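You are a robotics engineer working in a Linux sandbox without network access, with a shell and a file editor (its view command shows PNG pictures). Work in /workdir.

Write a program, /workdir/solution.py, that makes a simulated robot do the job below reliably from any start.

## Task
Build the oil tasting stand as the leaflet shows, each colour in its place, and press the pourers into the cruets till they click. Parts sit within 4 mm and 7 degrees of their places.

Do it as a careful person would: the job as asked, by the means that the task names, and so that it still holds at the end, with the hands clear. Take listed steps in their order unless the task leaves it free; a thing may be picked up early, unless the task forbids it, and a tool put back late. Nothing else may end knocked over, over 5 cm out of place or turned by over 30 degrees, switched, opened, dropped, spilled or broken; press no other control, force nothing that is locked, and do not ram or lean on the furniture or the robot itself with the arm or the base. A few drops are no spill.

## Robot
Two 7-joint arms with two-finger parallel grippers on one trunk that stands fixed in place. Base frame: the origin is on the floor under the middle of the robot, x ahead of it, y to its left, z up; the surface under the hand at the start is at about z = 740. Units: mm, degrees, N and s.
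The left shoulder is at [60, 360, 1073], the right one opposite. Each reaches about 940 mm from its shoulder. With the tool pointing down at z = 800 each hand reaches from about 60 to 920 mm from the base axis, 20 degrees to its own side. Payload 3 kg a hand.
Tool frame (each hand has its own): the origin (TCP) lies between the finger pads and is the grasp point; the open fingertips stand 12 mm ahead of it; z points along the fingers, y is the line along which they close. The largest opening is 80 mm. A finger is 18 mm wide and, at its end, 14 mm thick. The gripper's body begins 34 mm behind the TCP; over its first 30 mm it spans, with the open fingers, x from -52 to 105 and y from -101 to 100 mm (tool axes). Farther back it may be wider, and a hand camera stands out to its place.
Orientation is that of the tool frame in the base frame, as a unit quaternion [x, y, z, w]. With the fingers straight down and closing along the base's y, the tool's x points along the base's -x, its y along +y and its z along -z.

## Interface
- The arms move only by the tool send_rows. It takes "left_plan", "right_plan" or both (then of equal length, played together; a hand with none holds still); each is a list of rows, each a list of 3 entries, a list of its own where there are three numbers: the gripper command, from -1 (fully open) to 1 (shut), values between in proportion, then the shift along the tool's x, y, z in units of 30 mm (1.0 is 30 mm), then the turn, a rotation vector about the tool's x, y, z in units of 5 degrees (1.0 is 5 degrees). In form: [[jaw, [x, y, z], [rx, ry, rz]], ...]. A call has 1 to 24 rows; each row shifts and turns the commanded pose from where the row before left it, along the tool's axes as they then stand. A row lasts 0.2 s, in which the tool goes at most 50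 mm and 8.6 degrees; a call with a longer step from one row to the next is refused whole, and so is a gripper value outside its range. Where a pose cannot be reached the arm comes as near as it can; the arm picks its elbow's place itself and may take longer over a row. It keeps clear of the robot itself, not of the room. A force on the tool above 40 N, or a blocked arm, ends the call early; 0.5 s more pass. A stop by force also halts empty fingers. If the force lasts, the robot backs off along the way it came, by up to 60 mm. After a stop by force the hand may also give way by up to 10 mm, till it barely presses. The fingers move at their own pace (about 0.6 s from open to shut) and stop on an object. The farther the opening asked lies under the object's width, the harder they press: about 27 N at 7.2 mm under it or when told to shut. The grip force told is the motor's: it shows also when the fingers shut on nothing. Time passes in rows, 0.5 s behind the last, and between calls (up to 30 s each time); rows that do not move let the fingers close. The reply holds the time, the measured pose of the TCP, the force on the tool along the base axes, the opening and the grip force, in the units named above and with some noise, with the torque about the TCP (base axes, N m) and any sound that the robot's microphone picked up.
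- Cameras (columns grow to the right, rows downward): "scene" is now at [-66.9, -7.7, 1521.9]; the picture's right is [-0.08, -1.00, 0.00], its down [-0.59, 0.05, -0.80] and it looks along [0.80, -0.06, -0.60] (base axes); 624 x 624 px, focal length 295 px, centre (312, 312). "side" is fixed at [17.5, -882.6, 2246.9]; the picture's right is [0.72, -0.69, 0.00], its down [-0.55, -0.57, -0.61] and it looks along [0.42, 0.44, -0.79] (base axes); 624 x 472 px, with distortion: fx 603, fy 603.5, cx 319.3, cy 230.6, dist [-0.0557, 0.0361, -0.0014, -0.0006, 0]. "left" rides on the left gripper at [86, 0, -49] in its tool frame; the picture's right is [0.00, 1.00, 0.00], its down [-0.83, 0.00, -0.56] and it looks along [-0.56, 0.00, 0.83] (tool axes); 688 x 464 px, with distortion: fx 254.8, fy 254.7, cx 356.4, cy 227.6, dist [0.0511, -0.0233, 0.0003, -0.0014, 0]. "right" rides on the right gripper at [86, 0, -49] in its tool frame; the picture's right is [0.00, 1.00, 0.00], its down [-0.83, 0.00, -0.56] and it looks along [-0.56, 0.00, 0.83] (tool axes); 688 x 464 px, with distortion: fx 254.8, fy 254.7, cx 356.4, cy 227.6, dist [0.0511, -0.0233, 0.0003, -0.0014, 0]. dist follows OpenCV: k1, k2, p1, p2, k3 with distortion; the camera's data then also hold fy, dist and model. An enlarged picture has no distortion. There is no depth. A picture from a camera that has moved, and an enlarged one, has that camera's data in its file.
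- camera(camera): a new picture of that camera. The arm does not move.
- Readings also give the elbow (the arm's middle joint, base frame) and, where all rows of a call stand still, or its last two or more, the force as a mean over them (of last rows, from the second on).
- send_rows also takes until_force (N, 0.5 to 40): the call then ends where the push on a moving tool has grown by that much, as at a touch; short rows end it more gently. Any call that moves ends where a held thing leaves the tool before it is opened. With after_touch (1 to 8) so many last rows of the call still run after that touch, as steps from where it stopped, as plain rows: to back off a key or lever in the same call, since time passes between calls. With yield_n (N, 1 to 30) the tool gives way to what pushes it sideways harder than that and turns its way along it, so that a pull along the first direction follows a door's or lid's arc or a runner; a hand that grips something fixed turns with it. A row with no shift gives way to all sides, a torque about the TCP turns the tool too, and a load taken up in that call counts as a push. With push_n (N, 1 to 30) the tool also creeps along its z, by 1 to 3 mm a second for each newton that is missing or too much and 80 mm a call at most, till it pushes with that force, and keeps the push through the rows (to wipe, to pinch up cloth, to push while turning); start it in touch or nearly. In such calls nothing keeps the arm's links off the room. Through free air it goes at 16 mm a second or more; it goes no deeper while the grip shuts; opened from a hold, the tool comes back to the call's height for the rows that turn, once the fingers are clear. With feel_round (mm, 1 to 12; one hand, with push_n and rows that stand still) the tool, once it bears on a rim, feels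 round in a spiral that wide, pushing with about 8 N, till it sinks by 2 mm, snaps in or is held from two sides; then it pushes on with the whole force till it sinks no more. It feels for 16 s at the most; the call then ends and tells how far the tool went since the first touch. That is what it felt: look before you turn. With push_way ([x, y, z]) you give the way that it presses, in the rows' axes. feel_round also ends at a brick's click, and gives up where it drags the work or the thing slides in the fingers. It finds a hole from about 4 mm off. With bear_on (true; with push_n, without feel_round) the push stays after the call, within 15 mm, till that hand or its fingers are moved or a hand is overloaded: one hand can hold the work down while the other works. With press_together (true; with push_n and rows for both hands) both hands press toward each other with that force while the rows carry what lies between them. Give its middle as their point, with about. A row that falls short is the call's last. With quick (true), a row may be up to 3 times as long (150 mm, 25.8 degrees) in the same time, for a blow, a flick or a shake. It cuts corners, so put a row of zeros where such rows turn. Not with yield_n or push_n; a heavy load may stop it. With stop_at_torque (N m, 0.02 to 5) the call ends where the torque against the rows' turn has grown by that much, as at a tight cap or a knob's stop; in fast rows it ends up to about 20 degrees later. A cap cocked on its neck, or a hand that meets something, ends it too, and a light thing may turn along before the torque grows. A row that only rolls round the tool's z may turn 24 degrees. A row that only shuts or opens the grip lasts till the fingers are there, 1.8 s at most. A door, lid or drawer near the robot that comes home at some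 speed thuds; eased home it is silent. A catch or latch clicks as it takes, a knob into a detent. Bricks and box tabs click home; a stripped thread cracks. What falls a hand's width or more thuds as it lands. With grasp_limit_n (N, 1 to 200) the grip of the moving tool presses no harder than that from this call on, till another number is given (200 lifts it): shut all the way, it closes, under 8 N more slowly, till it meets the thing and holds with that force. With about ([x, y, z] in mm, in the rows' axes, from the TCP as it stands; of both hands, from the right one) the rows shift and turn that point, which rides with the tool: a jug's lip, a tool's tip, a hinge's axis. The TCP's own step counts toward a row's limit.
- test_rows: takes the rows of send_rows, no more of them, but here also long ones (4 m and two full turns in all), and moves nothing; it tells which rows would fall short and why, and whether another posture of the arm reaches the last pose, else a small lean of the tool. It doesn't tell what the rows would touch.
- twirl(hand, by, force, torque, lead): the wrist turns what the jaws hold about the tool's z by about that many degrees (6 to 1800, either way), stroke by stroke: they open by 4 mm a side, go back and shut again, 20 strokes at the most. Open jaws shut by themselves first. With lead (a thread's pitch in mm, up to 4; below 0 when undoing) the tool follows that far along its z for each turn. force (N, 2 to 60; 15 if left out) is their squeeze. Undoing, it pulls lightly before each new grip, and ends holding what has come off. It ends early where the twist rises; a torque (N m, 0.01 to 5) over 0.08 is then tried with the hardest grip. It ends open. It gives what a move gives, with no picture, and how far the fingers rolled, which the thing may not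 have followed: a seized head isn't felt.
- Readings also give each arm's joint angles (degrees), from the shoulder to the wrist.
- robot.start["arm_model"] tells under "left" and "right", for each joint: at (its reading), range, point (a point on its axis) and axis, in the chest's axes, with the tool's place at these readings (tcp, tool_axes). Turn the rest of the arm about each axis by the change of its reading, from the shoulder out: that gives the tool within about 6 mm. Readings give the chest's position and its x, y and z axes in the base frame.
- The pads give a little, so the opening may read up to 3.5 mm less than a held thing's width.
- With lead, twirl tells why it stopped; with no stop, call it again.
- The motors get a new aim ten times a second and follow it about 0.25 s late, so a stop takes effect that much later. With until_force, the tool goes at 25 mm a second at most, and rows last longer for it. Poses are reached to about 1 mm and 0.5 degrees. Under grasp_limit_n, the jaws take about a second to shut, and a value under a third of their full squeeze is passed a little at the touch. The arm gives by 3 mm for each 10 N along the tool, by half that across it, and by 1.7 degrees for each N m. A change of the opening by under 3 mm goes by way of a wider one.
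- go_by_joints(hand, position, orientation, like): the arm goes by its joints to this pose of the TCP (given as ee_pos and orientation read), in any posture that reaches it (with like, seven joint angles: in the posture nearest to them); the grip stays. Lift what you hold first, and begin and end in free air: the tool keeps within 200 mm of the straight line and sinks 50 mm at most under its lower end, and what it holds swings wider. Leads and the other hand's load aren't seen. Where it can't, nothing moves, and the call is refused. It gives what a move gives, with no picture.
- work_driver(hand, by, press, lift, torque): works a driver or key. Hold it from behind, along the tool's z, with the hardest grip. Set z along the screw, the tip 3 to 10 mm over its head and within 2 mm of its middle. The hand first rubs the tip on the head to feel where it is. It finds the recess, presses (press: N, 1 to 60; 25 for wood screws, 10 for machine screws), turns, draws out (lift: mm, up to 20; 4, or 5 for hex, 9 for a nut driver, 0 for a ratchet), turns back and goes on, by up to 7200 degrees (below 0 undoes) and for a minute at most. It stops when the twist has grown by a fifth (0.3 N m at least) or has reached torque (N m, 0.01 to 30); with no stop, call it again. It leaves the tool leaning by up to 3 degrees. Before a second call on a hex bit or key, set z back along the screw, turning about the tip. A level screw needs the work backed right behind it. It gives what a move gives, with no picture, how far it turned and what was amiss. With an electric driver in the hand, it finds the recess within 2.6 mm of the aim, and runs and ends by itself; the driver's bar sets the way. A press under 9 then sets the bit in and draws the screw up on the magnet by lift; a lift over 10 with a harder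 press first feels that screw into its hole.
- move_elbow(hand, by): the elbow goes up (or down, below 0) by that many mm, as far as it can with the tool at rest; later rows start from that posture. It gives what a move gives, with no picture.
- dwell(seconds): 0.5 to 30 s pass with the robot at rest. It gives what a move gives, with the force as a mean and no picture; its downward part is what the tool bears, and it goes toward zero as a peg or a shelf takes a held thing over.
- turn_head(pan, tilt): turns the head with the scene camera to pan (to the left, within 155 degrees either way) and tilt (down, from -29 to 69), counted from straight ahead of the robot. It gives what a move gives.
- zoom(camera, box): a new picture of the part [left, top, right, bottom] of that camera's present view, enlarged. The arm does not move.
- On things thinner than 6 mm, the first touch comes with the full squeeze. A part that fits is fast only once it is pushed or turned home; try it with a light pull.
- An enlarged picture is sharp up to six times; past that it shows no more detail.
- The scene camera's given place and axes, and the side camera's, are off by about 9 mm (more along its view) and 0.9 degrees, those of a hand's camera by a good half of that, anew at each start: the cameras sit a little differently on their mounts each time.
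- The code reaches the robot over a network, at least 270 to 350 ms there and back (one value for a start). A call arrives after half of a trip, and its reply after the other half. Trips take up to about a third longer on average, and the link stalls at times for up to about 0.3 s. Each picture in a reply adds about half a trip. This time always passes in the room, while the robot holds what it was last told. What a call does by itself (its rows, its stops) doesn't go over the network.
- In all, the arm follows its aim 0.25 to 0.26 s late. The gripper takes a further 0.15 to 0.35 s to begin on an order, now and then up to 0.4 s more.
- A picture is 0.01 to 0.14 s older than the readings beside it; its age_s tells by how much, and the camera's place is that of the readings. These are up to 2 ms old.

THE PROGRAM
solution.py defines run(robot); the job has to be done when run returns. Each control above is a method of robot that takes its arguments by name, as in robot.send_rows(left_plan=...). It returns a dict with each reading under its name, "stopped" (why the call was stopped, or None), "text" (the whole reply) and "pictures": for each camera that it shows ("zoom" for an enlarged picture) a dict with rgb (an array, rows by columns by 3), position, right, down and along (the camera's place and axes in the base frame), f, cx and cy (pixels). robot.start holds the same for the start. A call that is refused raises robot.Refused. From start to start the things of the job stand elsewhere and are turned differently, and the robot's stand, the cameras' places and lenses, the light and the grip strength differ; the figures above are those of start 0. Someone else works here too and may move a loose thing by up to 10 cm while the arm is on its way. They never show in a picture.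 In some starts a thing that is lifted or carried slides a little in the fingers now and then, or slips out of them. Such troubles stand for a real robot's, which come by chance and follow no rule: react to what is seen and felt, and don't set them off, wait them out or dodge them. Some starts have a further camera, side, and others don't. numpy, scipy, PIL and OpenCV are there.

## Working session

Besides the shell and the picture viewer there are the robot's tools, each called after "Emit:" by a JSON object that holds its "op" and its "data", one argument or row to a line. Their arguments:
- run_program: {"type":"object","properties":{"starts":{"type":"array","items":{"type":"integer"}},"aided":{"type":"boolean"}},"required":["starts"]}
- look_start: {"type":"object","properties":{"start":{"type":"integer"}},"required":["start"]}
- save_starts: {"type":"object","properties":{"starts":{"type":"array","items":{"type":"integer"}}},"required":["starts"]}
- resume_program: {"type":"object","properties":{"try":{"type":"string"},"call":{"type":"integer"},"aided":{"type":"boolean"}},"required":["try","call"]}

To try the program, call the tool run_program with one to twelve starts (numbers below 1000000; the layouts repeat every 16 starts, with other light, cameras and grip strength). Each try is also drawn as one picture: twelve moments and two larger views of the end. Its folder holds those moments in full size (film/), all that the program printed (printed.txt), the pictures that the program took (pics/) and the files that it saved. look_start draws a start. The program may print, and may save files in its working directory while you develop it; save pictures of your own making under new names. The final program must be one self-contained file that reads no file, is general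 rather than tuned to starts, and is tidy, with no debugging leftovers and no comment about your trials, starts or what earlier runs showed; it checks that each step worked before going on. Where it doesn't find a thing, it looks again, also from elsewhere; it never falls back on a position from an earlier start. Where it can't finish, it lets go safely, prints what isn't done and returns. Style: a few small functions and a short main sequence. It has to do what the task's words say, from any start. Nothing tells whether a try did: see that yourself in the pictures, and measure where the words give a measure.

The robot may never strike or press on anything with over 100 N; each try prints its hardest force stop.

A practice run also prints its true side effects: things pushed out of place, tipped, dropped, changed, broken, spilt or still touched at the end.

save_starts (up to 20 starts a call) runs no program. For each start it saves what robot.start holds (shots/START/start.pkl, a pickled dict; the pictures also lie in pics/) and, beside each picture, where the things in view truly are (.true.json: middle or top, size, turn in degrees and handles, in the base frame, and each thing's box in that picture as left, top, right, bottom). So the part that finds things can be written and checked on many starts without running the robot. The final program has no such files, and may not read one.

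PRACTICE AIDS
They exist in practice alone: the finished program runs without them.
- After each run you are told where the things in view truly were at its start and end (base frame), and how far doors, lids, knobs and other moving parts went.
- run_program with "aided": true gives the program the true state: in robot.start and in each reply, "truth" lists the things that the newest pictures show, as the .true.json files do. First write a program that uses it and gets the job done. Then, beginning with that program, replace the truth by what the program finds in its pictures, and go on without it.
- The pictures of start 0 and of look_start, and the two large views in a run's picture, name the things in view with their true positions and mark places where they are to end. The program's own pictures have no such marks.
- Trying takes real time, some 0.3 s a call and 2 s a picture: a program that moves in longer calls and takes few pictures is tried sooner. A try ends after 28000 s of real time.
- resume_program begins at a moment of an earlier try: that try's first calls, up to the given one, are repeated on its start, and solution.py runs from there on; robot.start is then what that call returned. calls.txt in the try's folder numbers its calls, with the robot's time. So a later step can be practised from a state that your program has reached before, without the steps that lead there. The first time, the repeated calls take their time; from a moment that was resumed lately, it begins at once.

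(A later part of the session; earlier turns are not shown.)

```bash
cd /workdir; cat src/a_geometry.py
```

```text
"""Builds the oil tasting stand in the order of its leaflet. Lengths in mm, angles in degrees."""
import contextlib
import functools
import itertools
from collections import namedtuple
from dataclasses import dataclass

import cv2
import numpy as np
from scipy.optimize import least_squares
from scipy.spatial import ConvexHull
from scipy.spatial.distance import cdist
from scipy.spatial.transform import Rotation


class Trouble(Exception):
    """A step went wrong; the text says how."""


# ---------------------------------------------------------------- poses (4 x 4 matrices)

def shift(x=0.0, y=0.0, z=0.0):
    pose = np.eye(4)
    pose[:3, 3] = x, y, z
    return pose


def turn(x=0.0, y=0.0, z=0.0):
    pose = np.eye(4)
    pose[:3, :3] = cv2.Rodrigues(np.radians([x, y, z], dtype=float))[0]
    return pose


def nudge(six):
    return shift(*six[:3]) @ turn(*six[3:])


def inv(pose):
    return np.linalg.inv(pose)


def apply(pose, points):
    return points @ pose[:3, :3].T + pose[:3, 3]


def rotvec(pose):
    return Rotation.from_matrix(pose[:3, :3]).as_rotvec(degrees=True)


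def heading(pose):
    """Which way a pose faces, told by its y axis, which stays level when it tips over."""
    return np.degrees(np.arctan2(-pose[0, 1], pose[1, 1]))


def lean(pose):
    return np.degrees(np.arccos(np.clip(pose[2, 2], -1, 1)))


def fallen(pose):
    return lean(pose) > 1


def wrap(angle, period=360):
    return (angle + period / 2) % period - period / 2


def distance(a, b):
    return np.linalg.norm(a[:3, 3] - b[:3, 3])


def angle(a, b):
    return np.linalg.norm(rotvec(inv(a) @ b))


def at_height(pose, z):
    return shift(z=z - pose[2, 3]) @ pose


def between(a, b, step):
    """Evenly spaced poses from a (left out) to b."""
    spin = rotvec(inv(a) @ b)
    count = int(np.ceil(max(distance(a, b) / step, angle(a, b) / 7.5, 1)))
    return [shift(*(b - a)[:3, 3] * t) @ a @ turn(*spin * t) for t in np.arange(1, count + 1) / count]


def attitude(azimuth, pitch):
    """Fingers down, then pitched toward the azimuth; the camera rides on the far side."""
    return turn(z=azimuth) @ turn(y=-pitch) @ turn(x=180)


# ---------------------------------------------------------------- shapes
# A solid is convex: a stack of level rings. A thing's origin is the middle of its foot,
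# with x pointing away from the person who faces it.

def circle(radius, z, x=0.0, y=0.0):
    a = np.linspace(0, 2 * np.pi, 48, endpoint=False)
    return np.c_[x + radius * np.cos(a), y + radius * np.sin(a), np.full(len(a), z)]


def oblong(depth, width, z, x=0.0, y=0.0, bevel=0.01):
    a, b = depth / 2, width / 2
    half = [(a, bevel - b), (a, b - bevel), (a - bevel, b), (bevel - a, b)]
    return np.array([(x + s * u, y + s * v, z) for s in (1, -1) for u, v in half])


def turned(*profile, x=0.0):
    return np.array([circle(radius, z, x) for radius, z in profile])


def block(depth, width, low, high, bevel=0.01, x=0.0, y=0.0):
    return np.array([oblong(depth, width, z, x, y, bevel) for z in (low, high)])


def resample(ring, step):
    """Points at even steps round a closed polygon, and the side that each lies on."""
    sides = np.roll(ring, -1, 0) - ring
    lengths = np.linalg.norm(sides, axis=1)
    ends = np.cumsum(lengths)
    count = max(int(ends[-1] / step), 1)
    at = (np.arange(count) + 0.5) * ends[-1] / count
    side = np.minimum(np.searchsorted(ends, at), len(ring) - 1)
    share = 1 - (ends[side] - at) / np.maximum(lengths[side], 1e-9)
    return side, share


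def on_ring(ring, side, share):
    return ring[side] + share[:, None] * (ring[(side + 1) % len(ring)] - ring[side])


def unit(vectors):
    return vectors / np.maximum(np.linalg.norm(vectors, axis=-1, keepdims=True), 1e-9)


def box_distances(boxes, points):
    """How far each point lies from the nearest of the boxes; below 0 inside."""
    beyond = np.maximum(boxes[:, None, 0] - points, points - boxes[:, None, 1])
    return (np.linalg.norm(np.maximum(beyond, 0), axis=2) + np.minimum(beyond.max(2), 0)).min(0)


def edges_of(solid, step):
    """Points along a solid's edges, each with the edge's direction and the normals of its two faces."""
    along, rising = np.roll(solid, -1, 1) - solid, solid[1:] - solid[:-1]
    cap = np.broadcast_to((0.0, 0.0, 1.0), solid[:1].shape)
    faces = np.concatenate([-cap, unit(np.cross(along[1:] + along[:-1], rising)), cap])
    rows = []
    for level, ring in enumerate(solid):
        side, share = resample(ring, step)
        rows.append(np.stack([on_ring(ring, side, share), along[level, side], *faces[level:level + 2, side]], 1))
    for level, up in enumerate(rising):
        count = round(np.linalg.norm(up, axis=1).mean() / step)
        rows += [np.stack([solid[level] + up * (k + 0.5) / count, up, faces[level + 1],
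                           np.roll(faces[level + 1], 1, 0)], 1) for k in range(count)]
    return np.concatenate(rows)


class Shape:
    """Solids, and the rims of the holes in their top faces."""

    def __init__(self, solids, rims=(), step=2.0):
        self.corners = np.concatenate([solid.reshape(-1, 3) for solid in solids])
        self.height = self.corners[:, 2].max()
        self.boxes = np.array([(solid.min((0, 1)), solid.max((0, 1))) for solid in solids])
        self.hulls = [np.unique(ConvexHull(solid.reshape(-1, 3)).equations.round(3), axis=0) for solid in solids]
        self.edges = np.concatenate([edges_of(solid, step) for solid in solids]
                                    + [edges_of(rim[None], step) * [[1], [1], [0], [0]] for rim in rims])
        rings = [low + (high - low) * t for solid in solids for low, high in zip(solid, solid[1:])
                 for t in np.linspace(1, 0, int(np.abs(high - low).max() / 6) + 1, endpoint=False)]
        self.skin = np.concatenate([on_ring(ring, *resample(ring, 6)) for ring in rings])
        cloud = np.random.default_rng(0).uniform(self.corners.min(0), self.corners.max(0), (2000, 3))
        inside = np.any([(cloud @ hull[:, :3].T + hull[:, 3] < -2).all(1) for hull in self.hulls], axis=0)
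        self.core, self.middle = cloud[inside][:40], (self.corners.min(0) + self.corners.max(0)) / 2

    def lowest(self, pose):
        return (self.corners @ pose[2, :3]).min() + pose[2, 3]

    def resting(self, pose, level):
        """The pose, raised or lowered till the shape rests on the level."""
        return shift(z=level - self.lowest(pose)) @ pose

    def hides(self, eye, points, grown):
        """Which points this shape, grown by a margin, hides from the eye."""
        hidden = np.zeros(len(points), bool)
        for hull in self.hulls:
            start, end = hull[:, :3] @ eye + hull[:, 3] - grown, points @ hull[:, :3].T + hull[:, 3] - grown
            crossing = start / (start - end + 1e-12)
            enters, leaves = np.where(end < start, crossing, 0).max(1), np.where(end < start, 1, crossing).min(1)
            hidden |= np.maximum(enters, 0) < np.minimum(leaves, 1)
        return hidden

    def outline(self, eye):
        """The points on the edges that show to the eye, and the edges' directions."""
        points, along, one, other = self.edges.transpose(1, 0, 2)
        facing = [((eye - points) * normal).sum(1) >= 0 for normal in (one, other)]
        shown = np.flatnonzero((facing[0] != facing[1]) | (facing[0] & ((one * other).sum(1) < 0.75)))
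        shown = shown[~self.hides(eye, points[shown], -0.3)]
        return points[shown], unit(along[shown])


# ---------------------------------------------------------------- the kit

COLOURS = "yellow", "green", "red", "blue"
LANES = (102, 34, -34, -102)                # left to right, on the board
BOARD_TOP, SEAT_DEPTH = 24.0, 14.0
SEAT = BOARD_TOP - SEAT_DEPTH
BOARD_EDGE = BOARD_TOP - 1.5                # edges are bevelled; the shapes give them where they show
BOARD = Shape([block(188, 360, 2, BOARD_EDGE)],
              [oblong(7.2, 45.2, BOARD_EDGE, -80, y) for y in LANES]
              + [circle(24.9, BOARD_EDGE, -34, y) for y in LANES]
              + [oblong(25, 25, BOARD_EDGE, 36, y) for y in (156, -156)] + [oblong(14.8, 25, BOARD_EDGE, 79)], 4.0)
TILE = Shape([block(5.6, 42.8, 0, 39.3)])
DISH = Shape([turned((22.5, 0), (24, 1.5), (24, 28.2), (22.8, 28.7))], [circle(20.4, 28.7)])
POST = Shape([block(24, 24, 0, 63.6, 0.5), turned((4, 62), (4, 81), (2.8, 83), (1, 84))])
RAIL = Shape([block(57, 344, 0, 8.7)],
             [circle(23.3, 8.7, 0, y) for y in LANES] + [circle(4.8, 8.7, 0, y) for y in (156, -156)], 4.0)
CRUET = Shape([turned((20.7, 0), (21.7, 1), (21.7, 74), (19.3, 84), (9, 101)), turned((11.9, 88), (11.9, 113.3))],
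              [circle(7.1, 113.3)])
POURER = Shape([turned((6, -13), (6, 1)), turned((11.1, 0), (11.1, 12.3)), turned((4.4, 11), (2.1, 44))], step=1.5)
SIGN = Shape([block(14, 24, 0, 179, 0.8), block(8, 130, 177, 221)])
# The leaflet leans back; its origin is under the middle of the row of discs in its plan of the stand.
LEAFLET = Shape([np.array([oblong(4, 424, 0, -15, 101), oblong(4, 424, 264, 135, 101)])], step=50.0)
DISC_HEIGHT, DISC_SIZE, DISC_PITCH = 30.8, 17.0, 25.1

ANY_WAY, UPRIGHT, LYING = range(-180, 180, 15), np.eye(4), turn(y=90)


@dataclass(eq=False)
class Grip:
    """A way to hold a part that stands, or that lies with its top ahead."""
    at: tuple                               # where the fingertips' lowest edge comes to
    width: float                            # the part's width there
    opening: float                          # the fingers' opening on their way to it
    azimuths: tuple = (0,)                  # the ways that the hand may face
    spins: tuple = (0,)                     # by how much the part may be turned about its axis when it is put
    pitches: tuple = range(0, 60, 5)
    cost: float = 0                         # how much is against this grip
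    tip: float = 0                          # how far it tips the part to reach it
    firm: bool = True                       # whether it will do for building the part in
    lying: bool = False


@dataclass(eq=False)
class Kind:
    """A kind of part."""
    name: str
    shape: Shape
    seats: list                             # its places on the board
    grips: list = ()
    falls: list = ()                        # the attitudes in which it may end when it drops
    rests: list = ()                        # those in which it may be set aside
    colour: str = None                      # None: that of its lane
    yaws: range = None                      # how it may be turned as it stands ready; None: it is round
    stands: float = 0                       # how high it stands ready
    rack: Shape = None                      # and in what
    host: "Kind" = None                     # what takes it in at its seat
    entry: float = SEAT_DEPTH               # and how deep


def seats(x, ys, z):
    return [shift(x, y, z) for y in ys]


def attitudes(tilts, rolls=(0,), yaws=ANY_WAY):
    return [turn(z=yaw) @ turn(x=roll) @ turn(y=tilt) for tilt in tilts for roll in rolls for yaw in yaws]


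def lying_grips(at, width, opening, spins=(0,)):
    """One that stands a fallen part up again, and one that only moves it."""
    return [Grip(at, width, opening, (0,), spins, (-30, -25, -20), lying=True),
            Grip(at, width, opening, (0, 180), pitches=range(-15, 31, 15), firm=False, lying=True)]


LAID_DOWN = attitudes([90], yaws=ANY_WAY[::2])
BASE = Kind("board", BOARD, [UPRIGHT], colour="walnut", yaws=range(-21, 22, 3))
TILES = Kind("tile", TILE, seats(-80, LANES, SEAT),
             [Grip((0, 0, 19), 44, 58), Grip((0, 0, 26), 44, 54, cost=2), *lying_grips((34, 0, -4), 44, 56),
              Grip((20, 0, -4), 40, 54, (90, -90), pitches=range(-15, 31, 15), firm=False, lying=True)],
             attitudes((0, 15, 30, 50, 70, 90), (-25, 0, 25)), LAID_DOWN,
             yaws=range(-45, 46, 15), stands=5, rack=Shape([block(54, 58, -5, 12)]), host=BASE)
DISHES = Kind("dish", DISH, seats(-34, LANES, SEAT),
              [Grip((0, 0, 17), 47, 66, ANY_WAY, ANY_WAY), Grip((0, 0, 17), 47, 55, ANY_WAY, ANY_WAY, cost=3),
               *lying_grips((22, 0, -6), 47, 62)],
              [UPRIGHT, *attitudes((15, 30, 50, 70, 90))],
              [UPRIGHT, *attitudes([20], yaws=ANY_WAY[::2]), *LAID_DOWN], host=BASE)
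POSTS = Kind("post", POST, seats(36, (156, -156), SEAT),
             [Grip((0, 0, 42), 24, 44, (0, 90, -90)), Grip((0, 0, 68), 8, 28, ANY_WAY, cost=2, firm=False),
              *lying_grips((50, 0, -6), 24, 44, (0, 90, -90))],
             attitudes((0, 20, 45, 70, 90, 110), (-30, 0, 30)), attitudes([0], yaws=(0, 20, -20)) + LAID_DOWN,
             "oak", range(-45, 45, 10), host=BASE)
RAILS = Kind("rail", RAIL, seats(36, [0], SEAT + 65.5),
             [Grip((0, 0, 2), 22, 44), Grip((0, -68, 2), 22, 44, cost=4)],
             attitudes(range(-30, 31, 15), range(-15, 16, 5), range(-20, 21, 4)), [],
             "oak", range(-16, 17, 2), 12, host=BASE, entry=20)
CRUETS = Kind("cruet", CRUET, seats(36, LANES, BOARD_TOP),
              [Grip((0, 0, 99), 24, 46, ANY_WAY, ANY_WAY), *lying_grips((102, 0, -6), 24, 46, ANY_WAY)],
              [UPRIGHT, *attitudes(range(15, 120, 15))], [UPRIGHT, *LAID_DOWN], host=RAILS, entry=60)
POURERS = Kind("pourer", POURER, seats(36, LANES, BOARD_TOP + 115),
               [Grip((0, 0, 3), 22, 40, ANY_WAY, ANY_WAY), *lying_grips((11, 0, -6), 22, 40, ANY_WAY)],
               [UPRIGHT, *attitudes((25, 50, 75, 90, 105))], LAID_DOWN,
               "steel", None, 18, Shape([block(36, 36, -18, -2)]), CRUETS, 13)
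SIGNS = Kind("sign", SIGN, seats(79, [0], SEAT),
             [Grip((0, side * 10, 190), 8, 38, [side * 90], pitches=range(-25, 10, 5), cost=2 * tip, tip=tip)
              for side in (1, -1) for tip in (0, 2, 3, 4)] + lying_grips((150, 0, -6), 24, 44),
             attitudes((0, 10, 80, 90, 100), yaws=range(0, 360, 8)), LAID_DOWN,
             "slate", range(-45, 46, 15), 5, Shape([block(44, 54, -5, 20)]), BASE)
STEPS = TILES, DISHES, POSTS, RAILS, CRUETS, POURERS, SIGNS


@dataclass(eq=False)
class Thing:
    """Something on the table. A part has a kind; once it is built in, it also has the number of its seat."""
    shape: Shape
    pose: np.ndarray = None
    colour: str = None
    kind: Kind = None
    seat: int = None
    last: np.ndarray = None                 # where it was before it went missing

    def lose(self):
        self.pose, self.last = None, self.pose

    def __str__(self):
        return f"{self.colour} {self.kind.name}"
```

```bash
cd /workdir; cat src/b1_view.py
```

```text
# ---------------------------------------------------------------- seeing

HUES = {"yellow": (38, 64, 0.25), "green": (85, 175, 0.13), "red": (-25, 11, 0.3), "blue": (205, 245, 0.2),
        "oak": (24, 37, 0.33), "walnut": (9, 26, 0.18)}      # least hue, most hue, least saturation
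FAINT_EDGE = 0.015
TILE_PRINT = np.array([(-3, y, z) for y in range(-16, 17) for z in range(23, 31)], float)
TABLE = np.array([(x, y) for x in range(480, 1040, 3) for y in range(-640, 640, 3)], float)


def sample(image, pixels):
    flat = pixels.reshape(-1, 2).astype(np.float32)
    padded = np.resize(flat, (len(flat) // 1024 + 1, 1024, 2))
    values = cv2.remap(image, padded, None, cv2.INTER_LINEAR)
    return values.reshape(-1, *image.shape[2:])[:len(flat)].reshape(*pixels.shape[:-1], *image.shape[2:])


class View:
    """A picture, and the geometry that goes with it."""

    def __init__(self, picture, camera):
        self.camera, self.given = camera, camera_pose(picture)
        self.f, self.centre = picture["f"], np.array([picture["cx"], picture["cy"]]) - 0.5
        self.size = np.array(picture["rgb"].shape[1::-1])
        rgb = cv2.GaussianBlur(picture["rgb"].astype(np.float32), (0, 0), 1.0)
        if camera.white is None:
            grey = rgb[rgb.min(2) > 0.65 * rgb.max(2)]
            camera.white = np.median(grey[grey.sum(1) > np.median(grey.sum(1))], axis=0)
        self.rgb = rgb / camera.white
        light = 8 * (cv2.blur(self.rgb.mean(2), (7, 7))[..., None] + 0.2)
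        dx, dy = cv2.Sobel(self.rgb, -1, 1, 0) / light, cv2.Sobel(self.rgb, -1, 0, 1) / light
        self.slopes = np.dstack([(dx * dx).mean(2), (dy * dy).mean(2), (dx * dy).mean(2)])
        xx, yy, xy = cv2.split(self.slopes)
        self.grain = {0: np.dstack([xx - yy, 2 * xy]) / (xx + yy + FAINT_EDGE ** 2)[..., None]}
        self.hand = camera.arm.hand() if camera.arm else []

    @property
    def eye(self):
        return self.given @ self.camera.error

    def project(self, points, eye=None):
        seen = apply(inv(self.eye if eye is None else eye), points)
        return seen[..., :2] / np.maximum(seen[..., 2:], 1) * self.f + self.centre

    def scale(self, point):
        """Pixels to the mm at a point."""
        return self.f / max(apply(inv(self.eye), point)[2], 40)

    def shows(self, points, others):
        """Which points lie in the picture, and not behind the hand or the other things."""
        pixels = self.project(points)
        shown = ((pixels > 3) & (pixels < self.size - 4)).all(1)
        for other in [*self.hand, *others]:
            covered, back = self.project(apply(other.pose, other.shape.corners)), inv(other.pose)
            near = shown & ((pixels > covered.min(0) - 8) & (pixels < covered.max(0) + 8)).all(1)
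            if near.any():
                shown[near] = ~other.shape.hides(apply(back, self.eye[:3, 3]), apply(back, points[near]), 1.0)
        return shown

    def outline(self, shape, pose, others):
        """The shape's points that should show as edges, their pixels, and the directions across them."""
        points, along = shape.outline(apply(inv(pose), self.eye[:3, 3]))
        pixels = self.project(apply(pose, points))
        steps = self.project(apply(pose, points + along * 0.1)) - pixels
        depths = apply(inv(self.eye) @ pose, points)[:, 2]
        lengths = np.linalg.norm(steps, axis=1) * depths * self.shows(apply(pose, points), others)
        even = np.diff(np.floor(np.cumsum(lengths) / max(lengths.max(initial=0), 1e-9)), prepend=0) > 0
        return points[even], pixels[even], unit(steps[even])[:, ::-1] * (1, -1)

    def match(self, shape, pose, others, reach):
        """The outline's points, the directions across it, the edges met that way, and how plain they are."""
        points, pixels, across = self.outline(shape, pose, others)
        span = max(reach * self.scale(pose[:3, 3]), 1.5)
        steps = np.arange(-np.ceil(span) - 1, np.ceil(span) + 1.1, 0.5)
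        xx, yy, xy = sample(self.slopes, pixels[:, None] + across[:, None] * steps[:, None]).transpose(2, 0, 1)
        a, b = across.T[:, :, None]
        strength = np.sqrt(np.maximum((a * a - b * b) * (xx - yy) + 4 * a * b * xy, 0))
        before, at, after = strength[:, :-2], strength[:, 1:-1], strength[:, 2:]
        worth = (at >= before) * (at > after) * at / (at + FAINT_EDGE) * np.exp(-0.5 * (steps[1:-1] / span) ** 2)
        best = np.arange(len(points)), worth.argmax(1)
        between_steps = (before - after)[best] / np.minimum((before - 2 * at + after)[best], -1e-9) / 4
        offset = steps[1:-1][best[1]] + np.clip(between_steps, -0.5, 0.5)
        plain = (worth[best] > 0) * at[best] ** 2 / (at[best] ** 2 + FAINT_EDGE ** 2)
        return points, across, pixels + across * offset[:, None], plain

    def misfit(self, match, pose, eye=None):
        """How far each matched point lies from its edge, in shares of what is to be expected."""
        points, across, edges, _ = match
        expected = max(0.25 * self.scale(pose[:3, 3]), 0.4)
        return ((self.project(apply(pose, points), eye) - edges) * across).sum(1) / expected

    def support(self, shape, pose, others=()):
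        """The share of the outline that the picture bears out."""
        match = self.match(shape, pose, others, 1.0)
        return (match[3] * np.exp(-(self.misfit(match, pose) / 3) ** 2)).sum() / (len(match[3]) + 10)

    def mask(self, colour):
        hue, saturation, value = cv2.split(cv2.cvtColor(self.rgb, cv2.COLOR_RGB2HSV))
        if colour == "slate":
            return np.maximum((saturation < 0.4) & (value < 0.45), self.mask("oak"))
        if colour == "steel":
            glinting = cv2.blur(np.linalg.norm(self.grain[0], axis=2), (7, 7)) > 0.3
            return ((saturation < 0.25) & glinting).astype(np.float32)
        low, high, least = HUES[colour]
        return (((hue - low) % 360 < high - low) & (saturation > least)).astype(np.float32)

    def likeness(self, shape, poses, others, blur):
        """For poses close to the first one: how well the outline lies on edges that run its way."""
        points, _, across = self.outline(shape, poses[0], others)
        every = slice(None, None, len(points) // 150 + 1)
        sigma = np.ceil(2 * blur * self.scale(poses[0, :3, 3])) / 2
        if sigma not in self.grain:
            self.grain[sigma] = cv2.GaussianBlur(self.grain[0], (0, 0), sigma)
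        a, b = across[every].T
        met = sample(self.grain[sigma], self.project(placed(poses, points[every])))
        return (met * np.c_[a * a - b * b, 2 * a * b]).sum((1, 2)) / (len(a) + 10)


def placed(poses, points):
    return points @ poses[:, :3, :3].transpose(0, 2, 1) + poses[:, None, :3, 3]


def soften(misfit, weight):
    return np.sign(misfit) * np.sqrt(weight * np.log1p(misfit ** 2))


def best(scored):
    return max(scored, key=lambda one: one[0], default=(0.0, None))


def settle(view, shape, pose, play, others=(), pivot=None):
    """Fits a pose to the edges. The play tells how far it may be off along and about the pivot's axes."""
    pivot, play = pose if pivot is None else pivot, np.array(play, float)
    rest, level = inv(pivot) @ pose, shape.lowest(pose)

    def moved(shares):
        new = pivot @ nudge(shares * play) @ rest
        return new if play[2] else shape.resting(new, level)

    count = min(int(6 * np.prod(1 + play / (1, 1, 1, 2, 2, 2))), 3000)
    tries = np.r_[np.zeros((1, 6)), np.random.default_rng(0).uniform(-1, 1, (count, 6))]
    scores = view.likeness(shape, np.array([moved(t) for t in tries]), others, 0.7)
    shares = tries[(scores * (1 - 0.15 * (tries[:, play > 0] ** 2).mean(1))).argmax()]
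    for reach in (2.0, 1.2, 0.8, 0.8):
        match = view.match(shape, moved(shares), others, reach)
        shares = least_squares(lambda s: np.r_[soften(view.misfit(match, moved(s)), match[3]), 2 * s],
                               shares, max_nfev=12).x
    return moved(shares)


def likeliest(view, shape, cases, others=(), pivot=None):
    """Settles each case, a pose with its play and the doubt in it. Returns the best support, and that fit."""
    fits = [(settle(view, shape, pose, play, others, pivot), doubt) for pose, play, doubt in cases]
    return best((view.support(shape, fit, others) - doubt, fit) for fit, doubt in fits)


def racked(kind, pose):
    return [Thing(kind.rack, pose)] if kind.rack and not fallen(pose) else []


def around(pose, radius):
    return TABLE[np.linalg.norm(TABLE - pose[:2, 3], axis=1) < radius]


def showing(views, shape, pose, others):
    """The views that show a shape, weighted by how well; in all the weights come to nearly 1."""
    shares = {view: view.shows(apply(pose, shape.core), others).mean() for view in views}
    worths = {view: share * min(view.scale(pose[:3, 3]), 2 if view.hand else 0.7)
              for view, share in shares.items() if share > 0.2}
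    return {view: worth / (sum(worths.values()) + 0.05) for view, worth in worths.items()}


def colour_masks(views, colour, others):
    """Where each view shows a colour that the other things do not account for."""
    masks = {view: view.mask(colour) for view in views}
    for view, twin in itertools.product(views, others):
        for box in twin.shape.boxes if twin.colour == colour else []:
            corners = apply(twin.pose, np.array(list(itertools.product(*box.T))))
            cv2.fillConvexPoly(masks[view], cv2.convexHull(view.project(corners).astype(np.int32)), 0)
    return masks


def guesses(masks, kind, stances, area, others):
    """The few poses, of all stances at all spots of the area, that would best explain the pictures."""
    shape, scored = kind.shape, {}
    blobs = {view: cv2.dilate(mask, np.ones((7, 7))) for view, mask in masks.items()}

    @functools.cache
    def coloured_spots(z):
        spots = np.c_[area, np.full(len(area), z)]
        spots = spots[sum(sample(blob, view.project(spots)) for view, blob in blobs.items()) > 0]
        for other in others:
            spots = spots[box_distances(other.shape.boxes, apply(inv(other.pose), spots)) > 0]
        return spots[:, :2]

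    for stance in stances:
        middle = apply(stance, shape.middle)
        spots = coloured_spots(round(middle[2] / 3) * 3)
        poses = np.tile(stance, (len(spots), 1, 1))
        poses[:, :2, 3] += spots - middle[:2]
        covers = {view: sample(mask, view.project(placed(poses, shape.core))).mean(1) for view, mask in masks.items()}
        most = np.max(list(covers.values()), axis=0)
        patches = np.where(most > 0.3, (spots // 40) @ (100, 1), 0)
        for patch in np.unique(patches[patches > 0]):
            near = np.flatnonzero(patches == patch)
            near = near[np.argsort(-most[near])]
            beside, scores = [*others, *racked(kind, poses[near[0]])], np.zeros(len(near))
            for view, weight in showing(masks, shape, poses[near[0]], beside).items():
                scores += weight * view.likeness(shape, poses[near], beside, 1.3) * covers[view][near] ** 0.5
            scored[scores.max()] = poses[near[scores.argmax()]]
    return [scored[score] for score in sorted(scored, reverse=True)[:6]]


def by_its_print(view, pose):
    """A fallen tile's pose with its printed face up and its top at the edge that the print is near."""
    def ink(variant):
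        return np.sqrt(sample(view.slopes, view.project(apply(variant, TILE_PRINT)))[:, :2].sum(1)).mean()

    middle = shift(*TILE.middle)
    return max((pose @ middle @ turn(x=by) @ inv(middle) for by in (0, 90, 180, 270)), key=ink)


def fitted(view, kind, pose, others, play):
    """The pose of a part that stands or lies near the given one, fitted to a view."""
    if not fallen(pose):
        return settle(view, kind.shape, pose, (play, play, 0, 0, 0, kind.yaws.step * play / 6 if kind.yaws else 0), others)
    swing = min(1000 / np.ptp(kind.shape.corners, axis=0).max(), 10)
    for z, share in ((0, 1), (5, 0.4)):
        pivot = shift(*apply(pose, kind.shape.middle)) @ turn(z=heading(pose))
        turns = np.array((swing if kind.yaws else 0, swing, swing)) * share
        cases = [(pose, (play, play, 0, *turns), 0), (pose, (play, play, z, *turns), 0.08)]
        pose = likeliest(view, kind.shape, cases[:1 + (z > 0)], others, pivot)[1]
        if kind is TILES and lean(pose) > 40 and not z:
            pose = by_its_print(view, pose)
    return pose


def judge(masks, kind, pose, others, play=3.0):
    """How plainly the pictures show a part near a pose, by its edges and its colour, and where exactly."""
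    beside, fits = [*others, *racked(kind, pose)], [(0.0, pose)]
    for view, weight in showing(masks, kind.shape, pose, beside).items():
        fit = fitted(view, kind, pose, beside, play)
        core = apply(fit, kind.shape.core)
        filled = sample(masks[view], view.project(core))[view.shows(core, beside)]
        fits.append((weight * view.support(kind.shape, fit, beside) * min(2 * filled.sum() / (len(filled) + 1), 1), fit))
    return sum(quality for quality, _ in fits), best(fits)[1]


def find(masks, kind, stances, area, others=()):
    """How plainly the pictures show a part in one of the stances, somewhere in the area, and its pose."""
    return best(judge(masks, kind, pose, others) for pose in guesses(masks, kind, stances, area, others))


def sight_board(view, levels, yaws, area):
    """The board's pose as a view has it whose camera may sit well off its given place, and the support for it."""
    stances = [shift(z=level) @ turn(z=yaw) for level in levels for yaw in yaws]
    poses = guesses({view: view.mask(BASE.colour)}, BASE, stances, area, ())
    return likeliest(view, BOARD, [(pose, (4, 4, 6, 0.7, 0.7, 0.7), 0) for pose in poses])


def calibrate(sightings):
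    """From views of the board, each with its rough pose: its true pose, and how the cameras sit on their mounts."""
    cameras = list({view.camera: None for view, _ in sightings})
    matches = [(view, view.match(BOARD, seen, (), 0.8)) for view, seen in sightings]
    spreads = np.array([(5, 5, 5, 0.5, 0.5, 0.5) if camera.arm else (9, 9, 12, 0.9, 0.9, 0.9) for camera in cameras])

    def unpack(values):
        board = shift(*sightings[-1][1][:3, 3] + values[:3]) @ turn(z=heading(sightings[-1][1]) + values[3])
        return board, dict(zip(cameras, map(nudge, values[4:].reshape(-1, 6) * spreads)))

    def misfits(values):
        board, errors = unpack(values)
        return np.concatenate([view.misfit(match, board, view.given @ errors[view.camera]) * match[3]
                               for view, match in matches] + [values[4:]])

    rough = least_squares(misfits, np.zeros(4 + spreads.size), loss="soft_l1").x
    board, errors = unpack(least_squares(misfits, rough, loss="cauchy").x)
    for camera in cameras:
        camera.error = errors[camera]
    return board


def read_leaflet(view, table):
    """The colours from left to right in the leaflet's plan, and the leaflet's pose; None if the plan is not seen."""
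    discs, dark = [], (view.rgb.max(2) < 0.75).astype(np.float32)
    for colour in COLOURS:
        _, _, boxes, middles = cv2.connectedComponentsWithStats(view.mask(colour).astype(np.uint8))
        discs.append([])
        for (*_, width, height, area), middle in zip(boxes[1:], middles[1:]):
            ray = view.eye[:3, :3] @ np.r_[(middle - view.centre) / view.f, 1]
            place = view.eye[:3, 3] + ray * (table + DISC_HEIGHT - view.eye[2, 3]) / ray[2]
            size = DISC_SIZE * view.scale(place)
            rim = sample(dark, middle + circle(0.75 * size, 0)[:, :2]).mean()
            if 0.7 < width / size < 1.35 and area > 0.65 * width * height > 0.3 * size ** 2 and rim > 0.7:
                discs[-1].append((colour, place))
    for row in itertools.product(*discs):
        colours, places = zip(*sorted(row, key=lambda disc: -disc[1][1]))
        across = (places[0] - places[3]) / 3
        if abs(np.linalg.norm(across) - DISC_PITCH) < 2 and np.abs(np.diff(places, axis=0) + across).max() < 3:
            middle = np.mean(places, axis=0)
            return colours, shift(*middle[:2], table) @ turn(z=np.degrees(np.arctan2(-across[0], across[1])))
    return None
```

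```bash
cd /workdir; cat src/b0_camera.py src/c_plan.py src/d_arm.py src/e_bench.py
```

```text
# ---------------------------------------------------------------- cameras

def camera_pose(picture):
    pose = shift(*picture["position"])
    pose[:3, :3] = Rotation.from_matrix(np.c_[picture["right"], picture["down"], picture["along"]]).as_matrix()
    return pose


class Camera:
    """A camera on the head or on a hand, and how far it sits off its given place."""

    def __init__(self, robot, name, picture, arm=None):
        self.robot, self.name, self.arm = robot, name, arm
        self.error, self.white = np.eye(4), None
        self.mount = inv(arm.pose) @ camera_pose(picture) if arm else camera_pose(picture)
        self.f, self.centre = picture["f"], np.array([picture["cx"], picture["cy"]])
        self.size = np.array(picture["rgb"].shape[1::-1])

    def look(self, points=None, margin=0.0):
        """A picture, enlarged to hold the points with a margin round them."""
        low, high = np.zeros(2), self.size
        if points is not None:
            seen = apply(inv((self.arm.pose @ self.mount if self.arm else self.mount) @ self.error), points)
            depth = np.maximum(seen[:, 2:], 20)
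            pixels, border = seen[:, :2] / depth * self.f + self.centre, margin / depth * self.f
            low, high = (pixels - border).min(0), (pixels + border).max(0)
        span = self.size * np.clip(((high - low) / self.size).max(), 1 / 6, 1)
        low = np.clip((low + high - span) / 2, 0, self.size - span)
        reply = self.robot.zoom(camera=self.name, box=[int(v) for v in (*low, *low + span)])
        return View(reply["pictures"]["zoom"], self)


# ---------------------------------------------------------------- room for the hand

HAND_BOXES = np.array([
    [(-22, -102, -50), (22, 102, -34)], [(-32, -104, -98), (32, 104, -50)],      # palm
    [(-52, -16, -82), (-28, 16, -40)], [(-48, -92, -160), (48, 92, -98)],        # its back, flange
    [(72, -15, -72), (105, 15, -34)], [(30, -7, -84), (75, 7, -58)]], float)     # camera, its stalk
HAND_CORNERS = np.array([corner for box in HAND_BOXES for corner in itertools.product(*box.T)])
FINGER_BOXES = np.array([[(-9, 0, -7), (9, 14, 12)], [(-10, 8, -15), (10, 20, -7)],
                         [(-11, 6, -34), (11, 26.5, -15)]], float)
FINGER = Shape([block(*(high - low)[:2], low[2], high[2], y=(low + high)[1] / 2) for low, high in FINGER_BOXES])
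PALM = Shape([block(44, 204, -50, -34)], step=50.0)
WRIST_BACK, WRIST_OFFSET, WRIST_RADIUS = 207.0, 88.0, 55.0
ARM_LENGTH = 714.0
SIDESTEPS = (-70, 0), (-50, 60), (-50, -60), (0, 80), (0, -80)


def finger_boxes(gap):
    one = FINGER_BOXES + (0, gap / 2, 0)
    return np.concatenate([one, np.sort(one * (1, -1, 1), axis=1)])


def wrist_balls(shoulder):
    """Middles of the balls that the wrist may fill, for a shoulder given in the tool's frame."""
    toward = np.degrees(np.arctan2(shoulder[1], shoulder[0]))
    joint = np.array([(WRIST_OFFSET, y, -WRIST_BACK) for y in (-70, 0, 70)])
    return np.concatenate([apply(turn(z=toward + swing), joint) for swing in (-25, 25)] + [[(0, 0, -WRIST_BACK)]])


def clearance(arm, poses, gap, obstacles):
    """The least distance of a hand at these poses, and of its load, from the obstacles' points."""
    boxes, least = np.concatenate([HAND_BOXES, finger_boxes(gap)]), 99.0
    for pose in poses:
        points = apply(inv(pose), obstacles)
        near = points[(np.abs(points - (25, 0, -70)) < (110, 135, 115)).all(1)]
        wrist = cdist(wrist_balls(apply(inv(pose), arm.shoulder)), points[points[:, 2] < -120]).min(initial=199.0)
        least = box_distances(boxes, near).min(initial=min(least, wrist - WRIST_RADIUS))
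        if arm.load:
            least = box_distances(arm.load.shape.boxes, apply(inv(arm.hold), points)).min(initial=least)
        if least < 0:
            break
    return least


def strain(arm, pose):
    """How awkward a pose is for an arm; infinite where it is out of reach."""
    x, y, z = apply(inv(pose), arm.shoulder)
    stretch = np.hypot(np.hypot(x, y) - WRIST_OFFSET, z + WRIST_BACK)
    outward = pose[:2, 3] - arm.shoulder[:2]
    azimuth = np.degrees(np.arctan2(pose[0, 1], -pose[1, 1]))
    roll = wrap(arm.outward * (azimuth - np.degrees(np.arctan2(outward[1], outward[0]))) - 60) + 60
    forward = np.degrees(np.arcsin(pose[:2, 2] @ outward / np.linalg.norm(outward)))
    if stretch > ARM_LENGTH or not -28 < roll < 140 or forward > 25 + (np.linalg.norm(outward) - 480) / 10:
        return np.inf
    return max(stretch - 680, 0) / 8 + abs(roll - 10) / 50 + max(-roll - 10, 0) / 10


def route(arm, goal, obstacles, table):
    """The corners of a free way to the goal: out of the tight place, across, and in again. A load is kept low."""
    def room(*corners):
        if any(strain(arm, corner) == np.inf for corner in corners[1:]):
            return -np.inf
        poses = sum((between(a, b, 15) for a, b in zip(corners, corners[1:])), [corners[0]])
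        return clearance(arm, poses, max(arm.opening, arm.gap), obstacles)

    def ways_out(end, z, sidesteps):
        top, needed = at_height(end, max(z, end[2, 3])), min(room(end) - 1, 10)
        ways = [[top]] + [[shift(*step) @ pose for pose in way] for step in sidesteps for way in ([top], [end, top])]
        return [way for way in ways if room(way[-1]) > 15 and room(end, *way) > needed][:3]

    heights = np.arange(min(arm.pose[2, 3], goal[2, 3]), table + 400, 20)
    for sidesteps in ((), SIDESTEPS):
        for z in sorted(heights, key=lambda z: z < table + 150 and not arm.load):
            for out, back in itertools.product(ways_out(arm.pose, z, sidesteps), ways_out(goal, z, sidesteps)):
                if room(out[-1], back[-1]) > 15:
                    return *out, *back[::-1], goal
    raise Trouble(f"the {arm.side} hand finds no free way")


# ---------------------------------------------------------------- the arms

WIDE_OPEN, SHUT = 80.0, 0.0


class Arm:
    """One arm: what it last read, its camera, and the part that it carries."""

    def __init__(self, robot, side):
        self.robot, self.side, self.outward = robot, side, 1 if side == "left" else -1
        chest = np.array(robot.start["chest position"])
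        self.shoulder = chest + (60, 360 * self.outward, 0) @ np.array(robot.start["chest axes"])
        self.rest = shift(*self.shoulder + (500, 60 * self.outward, -25)) @ attitude(0, 25)
        self.opening, self.heard, self.load, self.hold = WIDE_OPEN, "", None, None
        self.read(robot.start)
        self.camera = Camera(robot, side, robot.start["pictures"][side], self)

    def read(self, reply):
        self.pose = shift(*reply[self.side + "_ee_pos"])
        self.pose[:3, :3] = Rotation.from_quat(reply[self.side + "_orientation"]).as_matrix()
        self.gap = reply[self.side + "_finger_gap"]
        self.heard += reply.get("heard") or ""
        if self.load:
            self.load.pose = self.pose @ self.hold

    def carry(self, part, pose):
        """Notes that the part lies in the fingers, at this pose."""
        self.load, self.hold, part.pose = part, inv(self.pose) @ pose, pose

    def hand(self):
        fingers = [Thing(FINGER, self.pose @ turn(z=half) @ shift(y=self.gap / 2)) for half in (0, 180)]
        return [Thing(PALM, self.pose), *fingers]

    def play(self, poses, **options):
        """Sends the hand through the poses. Returns why it stopped early, or None."""
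        steps = [inv(a) @ b for a, b in zip([self.pose] + poses, poses)]
        rows = [[1 - 2 * self.opening / WIDE_OPEN, (step[:3, 3] / 30).tolist(), (rotvec(step) / 5).tolist()]
                for step in steps]
        for first in range(0, len(rows), 24):
            reply = self.robot.send_rows(**{self.side + "_plan": rows[first:first + 24]}, **options)
            self.read(reply)
            if self.load and self.gap < 3:
                lost, self.load.pose, self.load = self.load, None, None
                raise Trouble(f"the {lost} is no longer in the fingers")
            if reply["stopped"]:
                return reply["stopped"]
        return None

    def go(self, *goals):
        """Moves through free air by way of the goals, and comes to rest at the last."""
        for _ in range(3):
            legs = [between(a, b, 25 if self.load else 40) + [b] for a, b in zip((self.pose,) + goals, goals)]
            stopped = self.play(sum(legs, []) + [goals[-1]])
            if stopped:
                raise Trouble(f"the {self.side} arm was stopped: {stopped}")
            goals = goals[-1:]
            if distance(self.pose, goals[0]) < 2 and angle(self.pose, goals[0]) < 0.9:
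                return

    def slide(self, by, step, **options):
        """Shifts the hand in a straight line. Returns why it stopped early, or None."""
        goal = shift(*by) @ self.pose
        return self.play(between(self.pose, goal, step) + [goal], **options)

    def press(self, force, rows, **options):
        """Pushes straight down."""
        self.play([self.pose] * rows, push_n=force, push_way=(-self.pose[2, :3]).tolist(), **options)

    def grip(self, opening):
        self.opening = min(opening, WIDE_OPEN)
        if opening > SHUT:
            self.load = None
        self.play([self.pose])


# ---------------------------------------------------------------- what stands where

TABLE_HEIGHT = 740.0
SEEN = 0.3                                  # a thing that shows less plainly than this is not taken as seen
BOARD_LOOKS = (-60, 60, 190, 50, 5), (-110, 0, 170, 0, 30), (-130, -20, 130, -25, 50)   # x, y, z, azimuth, pitch


class Bench:
    """The arms, the head's camera, and what is known of the things on the table."""

    def __init__(self, robot):
        self.arms = [Arm(robot, side) for side in ("left", "right")]
        robot.turn_head(pan=-3, tilt=38)
        self.head = Camera(robot, "scene", robot.camera(camera="scene")["pictures"]["scene"])
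        self.table, self.colours, self.step, self.fixtures = TABLE_HEIGHT, None, None, []
        self.board = Thing(BOARD, None, BASE.colour, BASE, 0)
        self.parts = [Thing(kind.shape, None, kind.colour or colour, kind)
                      for kind in STEPS for colour in COLOURS[:len(kind.seats)]]

    def things(self, without=None):
        everything = [self.board, *self.parts, *self.fixtures]
        return [thing for thing in everything if thing.pose is not None and thing is not without]

    def loose(self, kind=None):
        return [part for part in self.parts if part.seat is None and (kind is None or part.kind is kind)]

    def missing(self):
        return [part for part in self.parts if part.pose is None]

    def obstacles(self, without=None):
        return np.concatenate([apply(thing.pose, thing.shape.skin) for thing in self.things(without)]
                              + [np.zeros((1, 3))])

    def host(self, kind, seat):
        """The thing that takes a part in at this seat."""
        return next(thing for thing in self.things()
                    if thing.kind is kind.host and thing.seat == seat % len(kind.host.seats))

    def place(self, kind, seat):
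        host = self.host(kind, seat)
        return host.pose @ inv(host.kind.seats[host.seat]) @ kind.seats[seat]

    def free_seats(self, kind):
        """From right to left."""
        taken = [part.seat for part in self.parts if part.kind is kind]
        return [seat for seat in reversed(range(len(kind.seats))) if seat not in taken]

    def in_rack(self, thing, pose):
        return thing.kind.rack and abs(pose[2, 3] - self.table - thing.kind.stands) < 2

    def note(self, thing, pose):
        """Takes down where a thing was seen. What is built in goes with the board."""
        for part in self.parts if thing is self.board else []:
            if part.seat is not None:
                part.pose = pose @ inv(thing.pose) @ part.pose
        if self.in_rack(thing, pose):
            self.fixtures = [other for other in self.fixtures if distance(other.pose, pose) > 20]
            self.fixtures += racked(thing.kind, pose)
        thing.pose = pose

    def search(self, views):
        """Looks for the missing parts; the plainest first, since they may hide others."""
        for least in (0.42, SEEN):
            for part in sorted(self.missing(), key=lambda part: -part.shape.height):
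                levels, seats = {part.kind.stands}, []
                if part.kind is self.step:
                    levels |= {0, BOARD_TOP}
                    seats = [self.place(part.kind, seat) for seat in self.free_seats(part.kind)]
                quality, pose = find(views, part, [self.table + z for z in levels], self.things(), seats)
                LOG('search', part, quality, pose, None)
                if quality > least:
                    self.note(part, pose)

    def region(self, xs, ys):
        return np.array(list(itertools.product(xs, ys, (self.table, self.table + 120))))


def travel(bench, arm, goal):
    """Takes a hand to the goal, with the other one out of the way."""
    if distance(arm.pose, goal) < 12 and angle(arm.pose, goal) < 8:
        arm.go(goal)
    else:
        park(bench, [other for other in bench.arms if other is not arm])
        arm.go(*route(arm, goal, bench.obstacles(arm.load), bench.table))


def park(bench, arms):
    for arm in arms:
        if distance(arm.pose, arm.rest) > 12:
            arm.go(*route(arm, arm.rest, bench.obstacles(arm.load), bench.table))


def head_views(bench):
    return [bench.head.look(bench.region((520, 1000), ys)) for ys in ((-620, -130), (-260, 200), (80, 520))]


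def hand_views(bench):
    """Views from the two hands: first one of each half of the table, then closer ones all over it."""
    lookouts = [(640, 320, 45, (560, 980), (170, 470))]
    lookouts += [(x, y, 30, (x - 110, x + 150), (y - 130, y + 130)) for y in (220, 0, 440) for x in (720, 560)]
    for (x, y, pitch, xs, ys), arm in itertools.product(lookouts, bench.arms):
        try:
            travel(bench, arm, shift(x, y * arm.outward, bench.table + 260) @ attitude(0, pitch))
        except Trouble:
            continue
        yield arm.camera.look(bench.region(xs, np.multiply(ys, arm.outward)))


def get_ready(bench):
    """Turns the hands' cameras to the table, finds the board, and learns from it how the cameras sit."""
    for arm in bench.arms:
        arm.go(shift(*arm.rest[:3, 3]) @ attitude(90 * arm.outward, 0), arm.rest)
    for ys in ((-260, 200), (-620, 520)):
        view = bench.head.look(bench.region((520, 1000), ys))
        quality, rough = find([view], bench.board, [bench.table])
        if quality > SEEN / 2:
            break
    else:
        raise Trouble("the board is not to be seen")
    sightings = [(view, rough)]
    for arm in bench.arms:
        for x, y, z, azimuth, pitch in BOARD_LOOKS:
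            arm.go(rough @ shift(x, y * arm.outward, z) @ attitude(azimuth * arm.outward, pitch))
            view = arm.camera.look()
            sightings.append((view, find([view], bench.board, [bench.table])[1]))
        arm.go(arm.rest)
    bench.board.pose = calibrate([(view, pose) for view, pose in sightings if pose is not None])
    bench.table = bench.board.pose[2, 3]


def look_again(bench, views, thing):
    """Sees where a thing stands now, be it where it was or elsewhere in the views. Returns whether it was seen."""
    others = bench.things(thing)
    quality, pose = judge({view: view.mask(thing.colour) for view in views}, thing.kind, thing.pose, others, 6)
    if quality < SEEN:
        LOG('gone', thing, quality, pose, thing.pose)
        quality, pose = find(views, thing, [thing.pose[2, 3]], others)
    LOG('pre', thing, quality, pose, thing.pose)
    if quality > SEEN:
        bench.note(thing, pose)
    return quality > SEEN


def survey(bench):
    """Reads the leaflet and finds the loose parts afresh; while one is missing, it looks from elsewhere too."""
    park(bench, bench.arms)
    more = hand_views(bench)
    views = head_views(bench) + list(itertools.islice(more, 2))
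    for part in bench.loose():
        part.pose = None
    if bench.step:
        look_again(bench, views, bench.board)
    while views[-1]:
        for view in views:
            plan = None if bench.colours else read_leaflet(view, bench.table)
            if plan:
                bench.colours = plan[0]
                bench.fixtures.append(Thing(LEAFLET, plan[1]))
        bench.search(views)
        if bench.colours and not bench.missing():
            return
        views.append(next(more, None))
    if not bench.colours:
        raise Trouble("the leaflet cannot be read")
```

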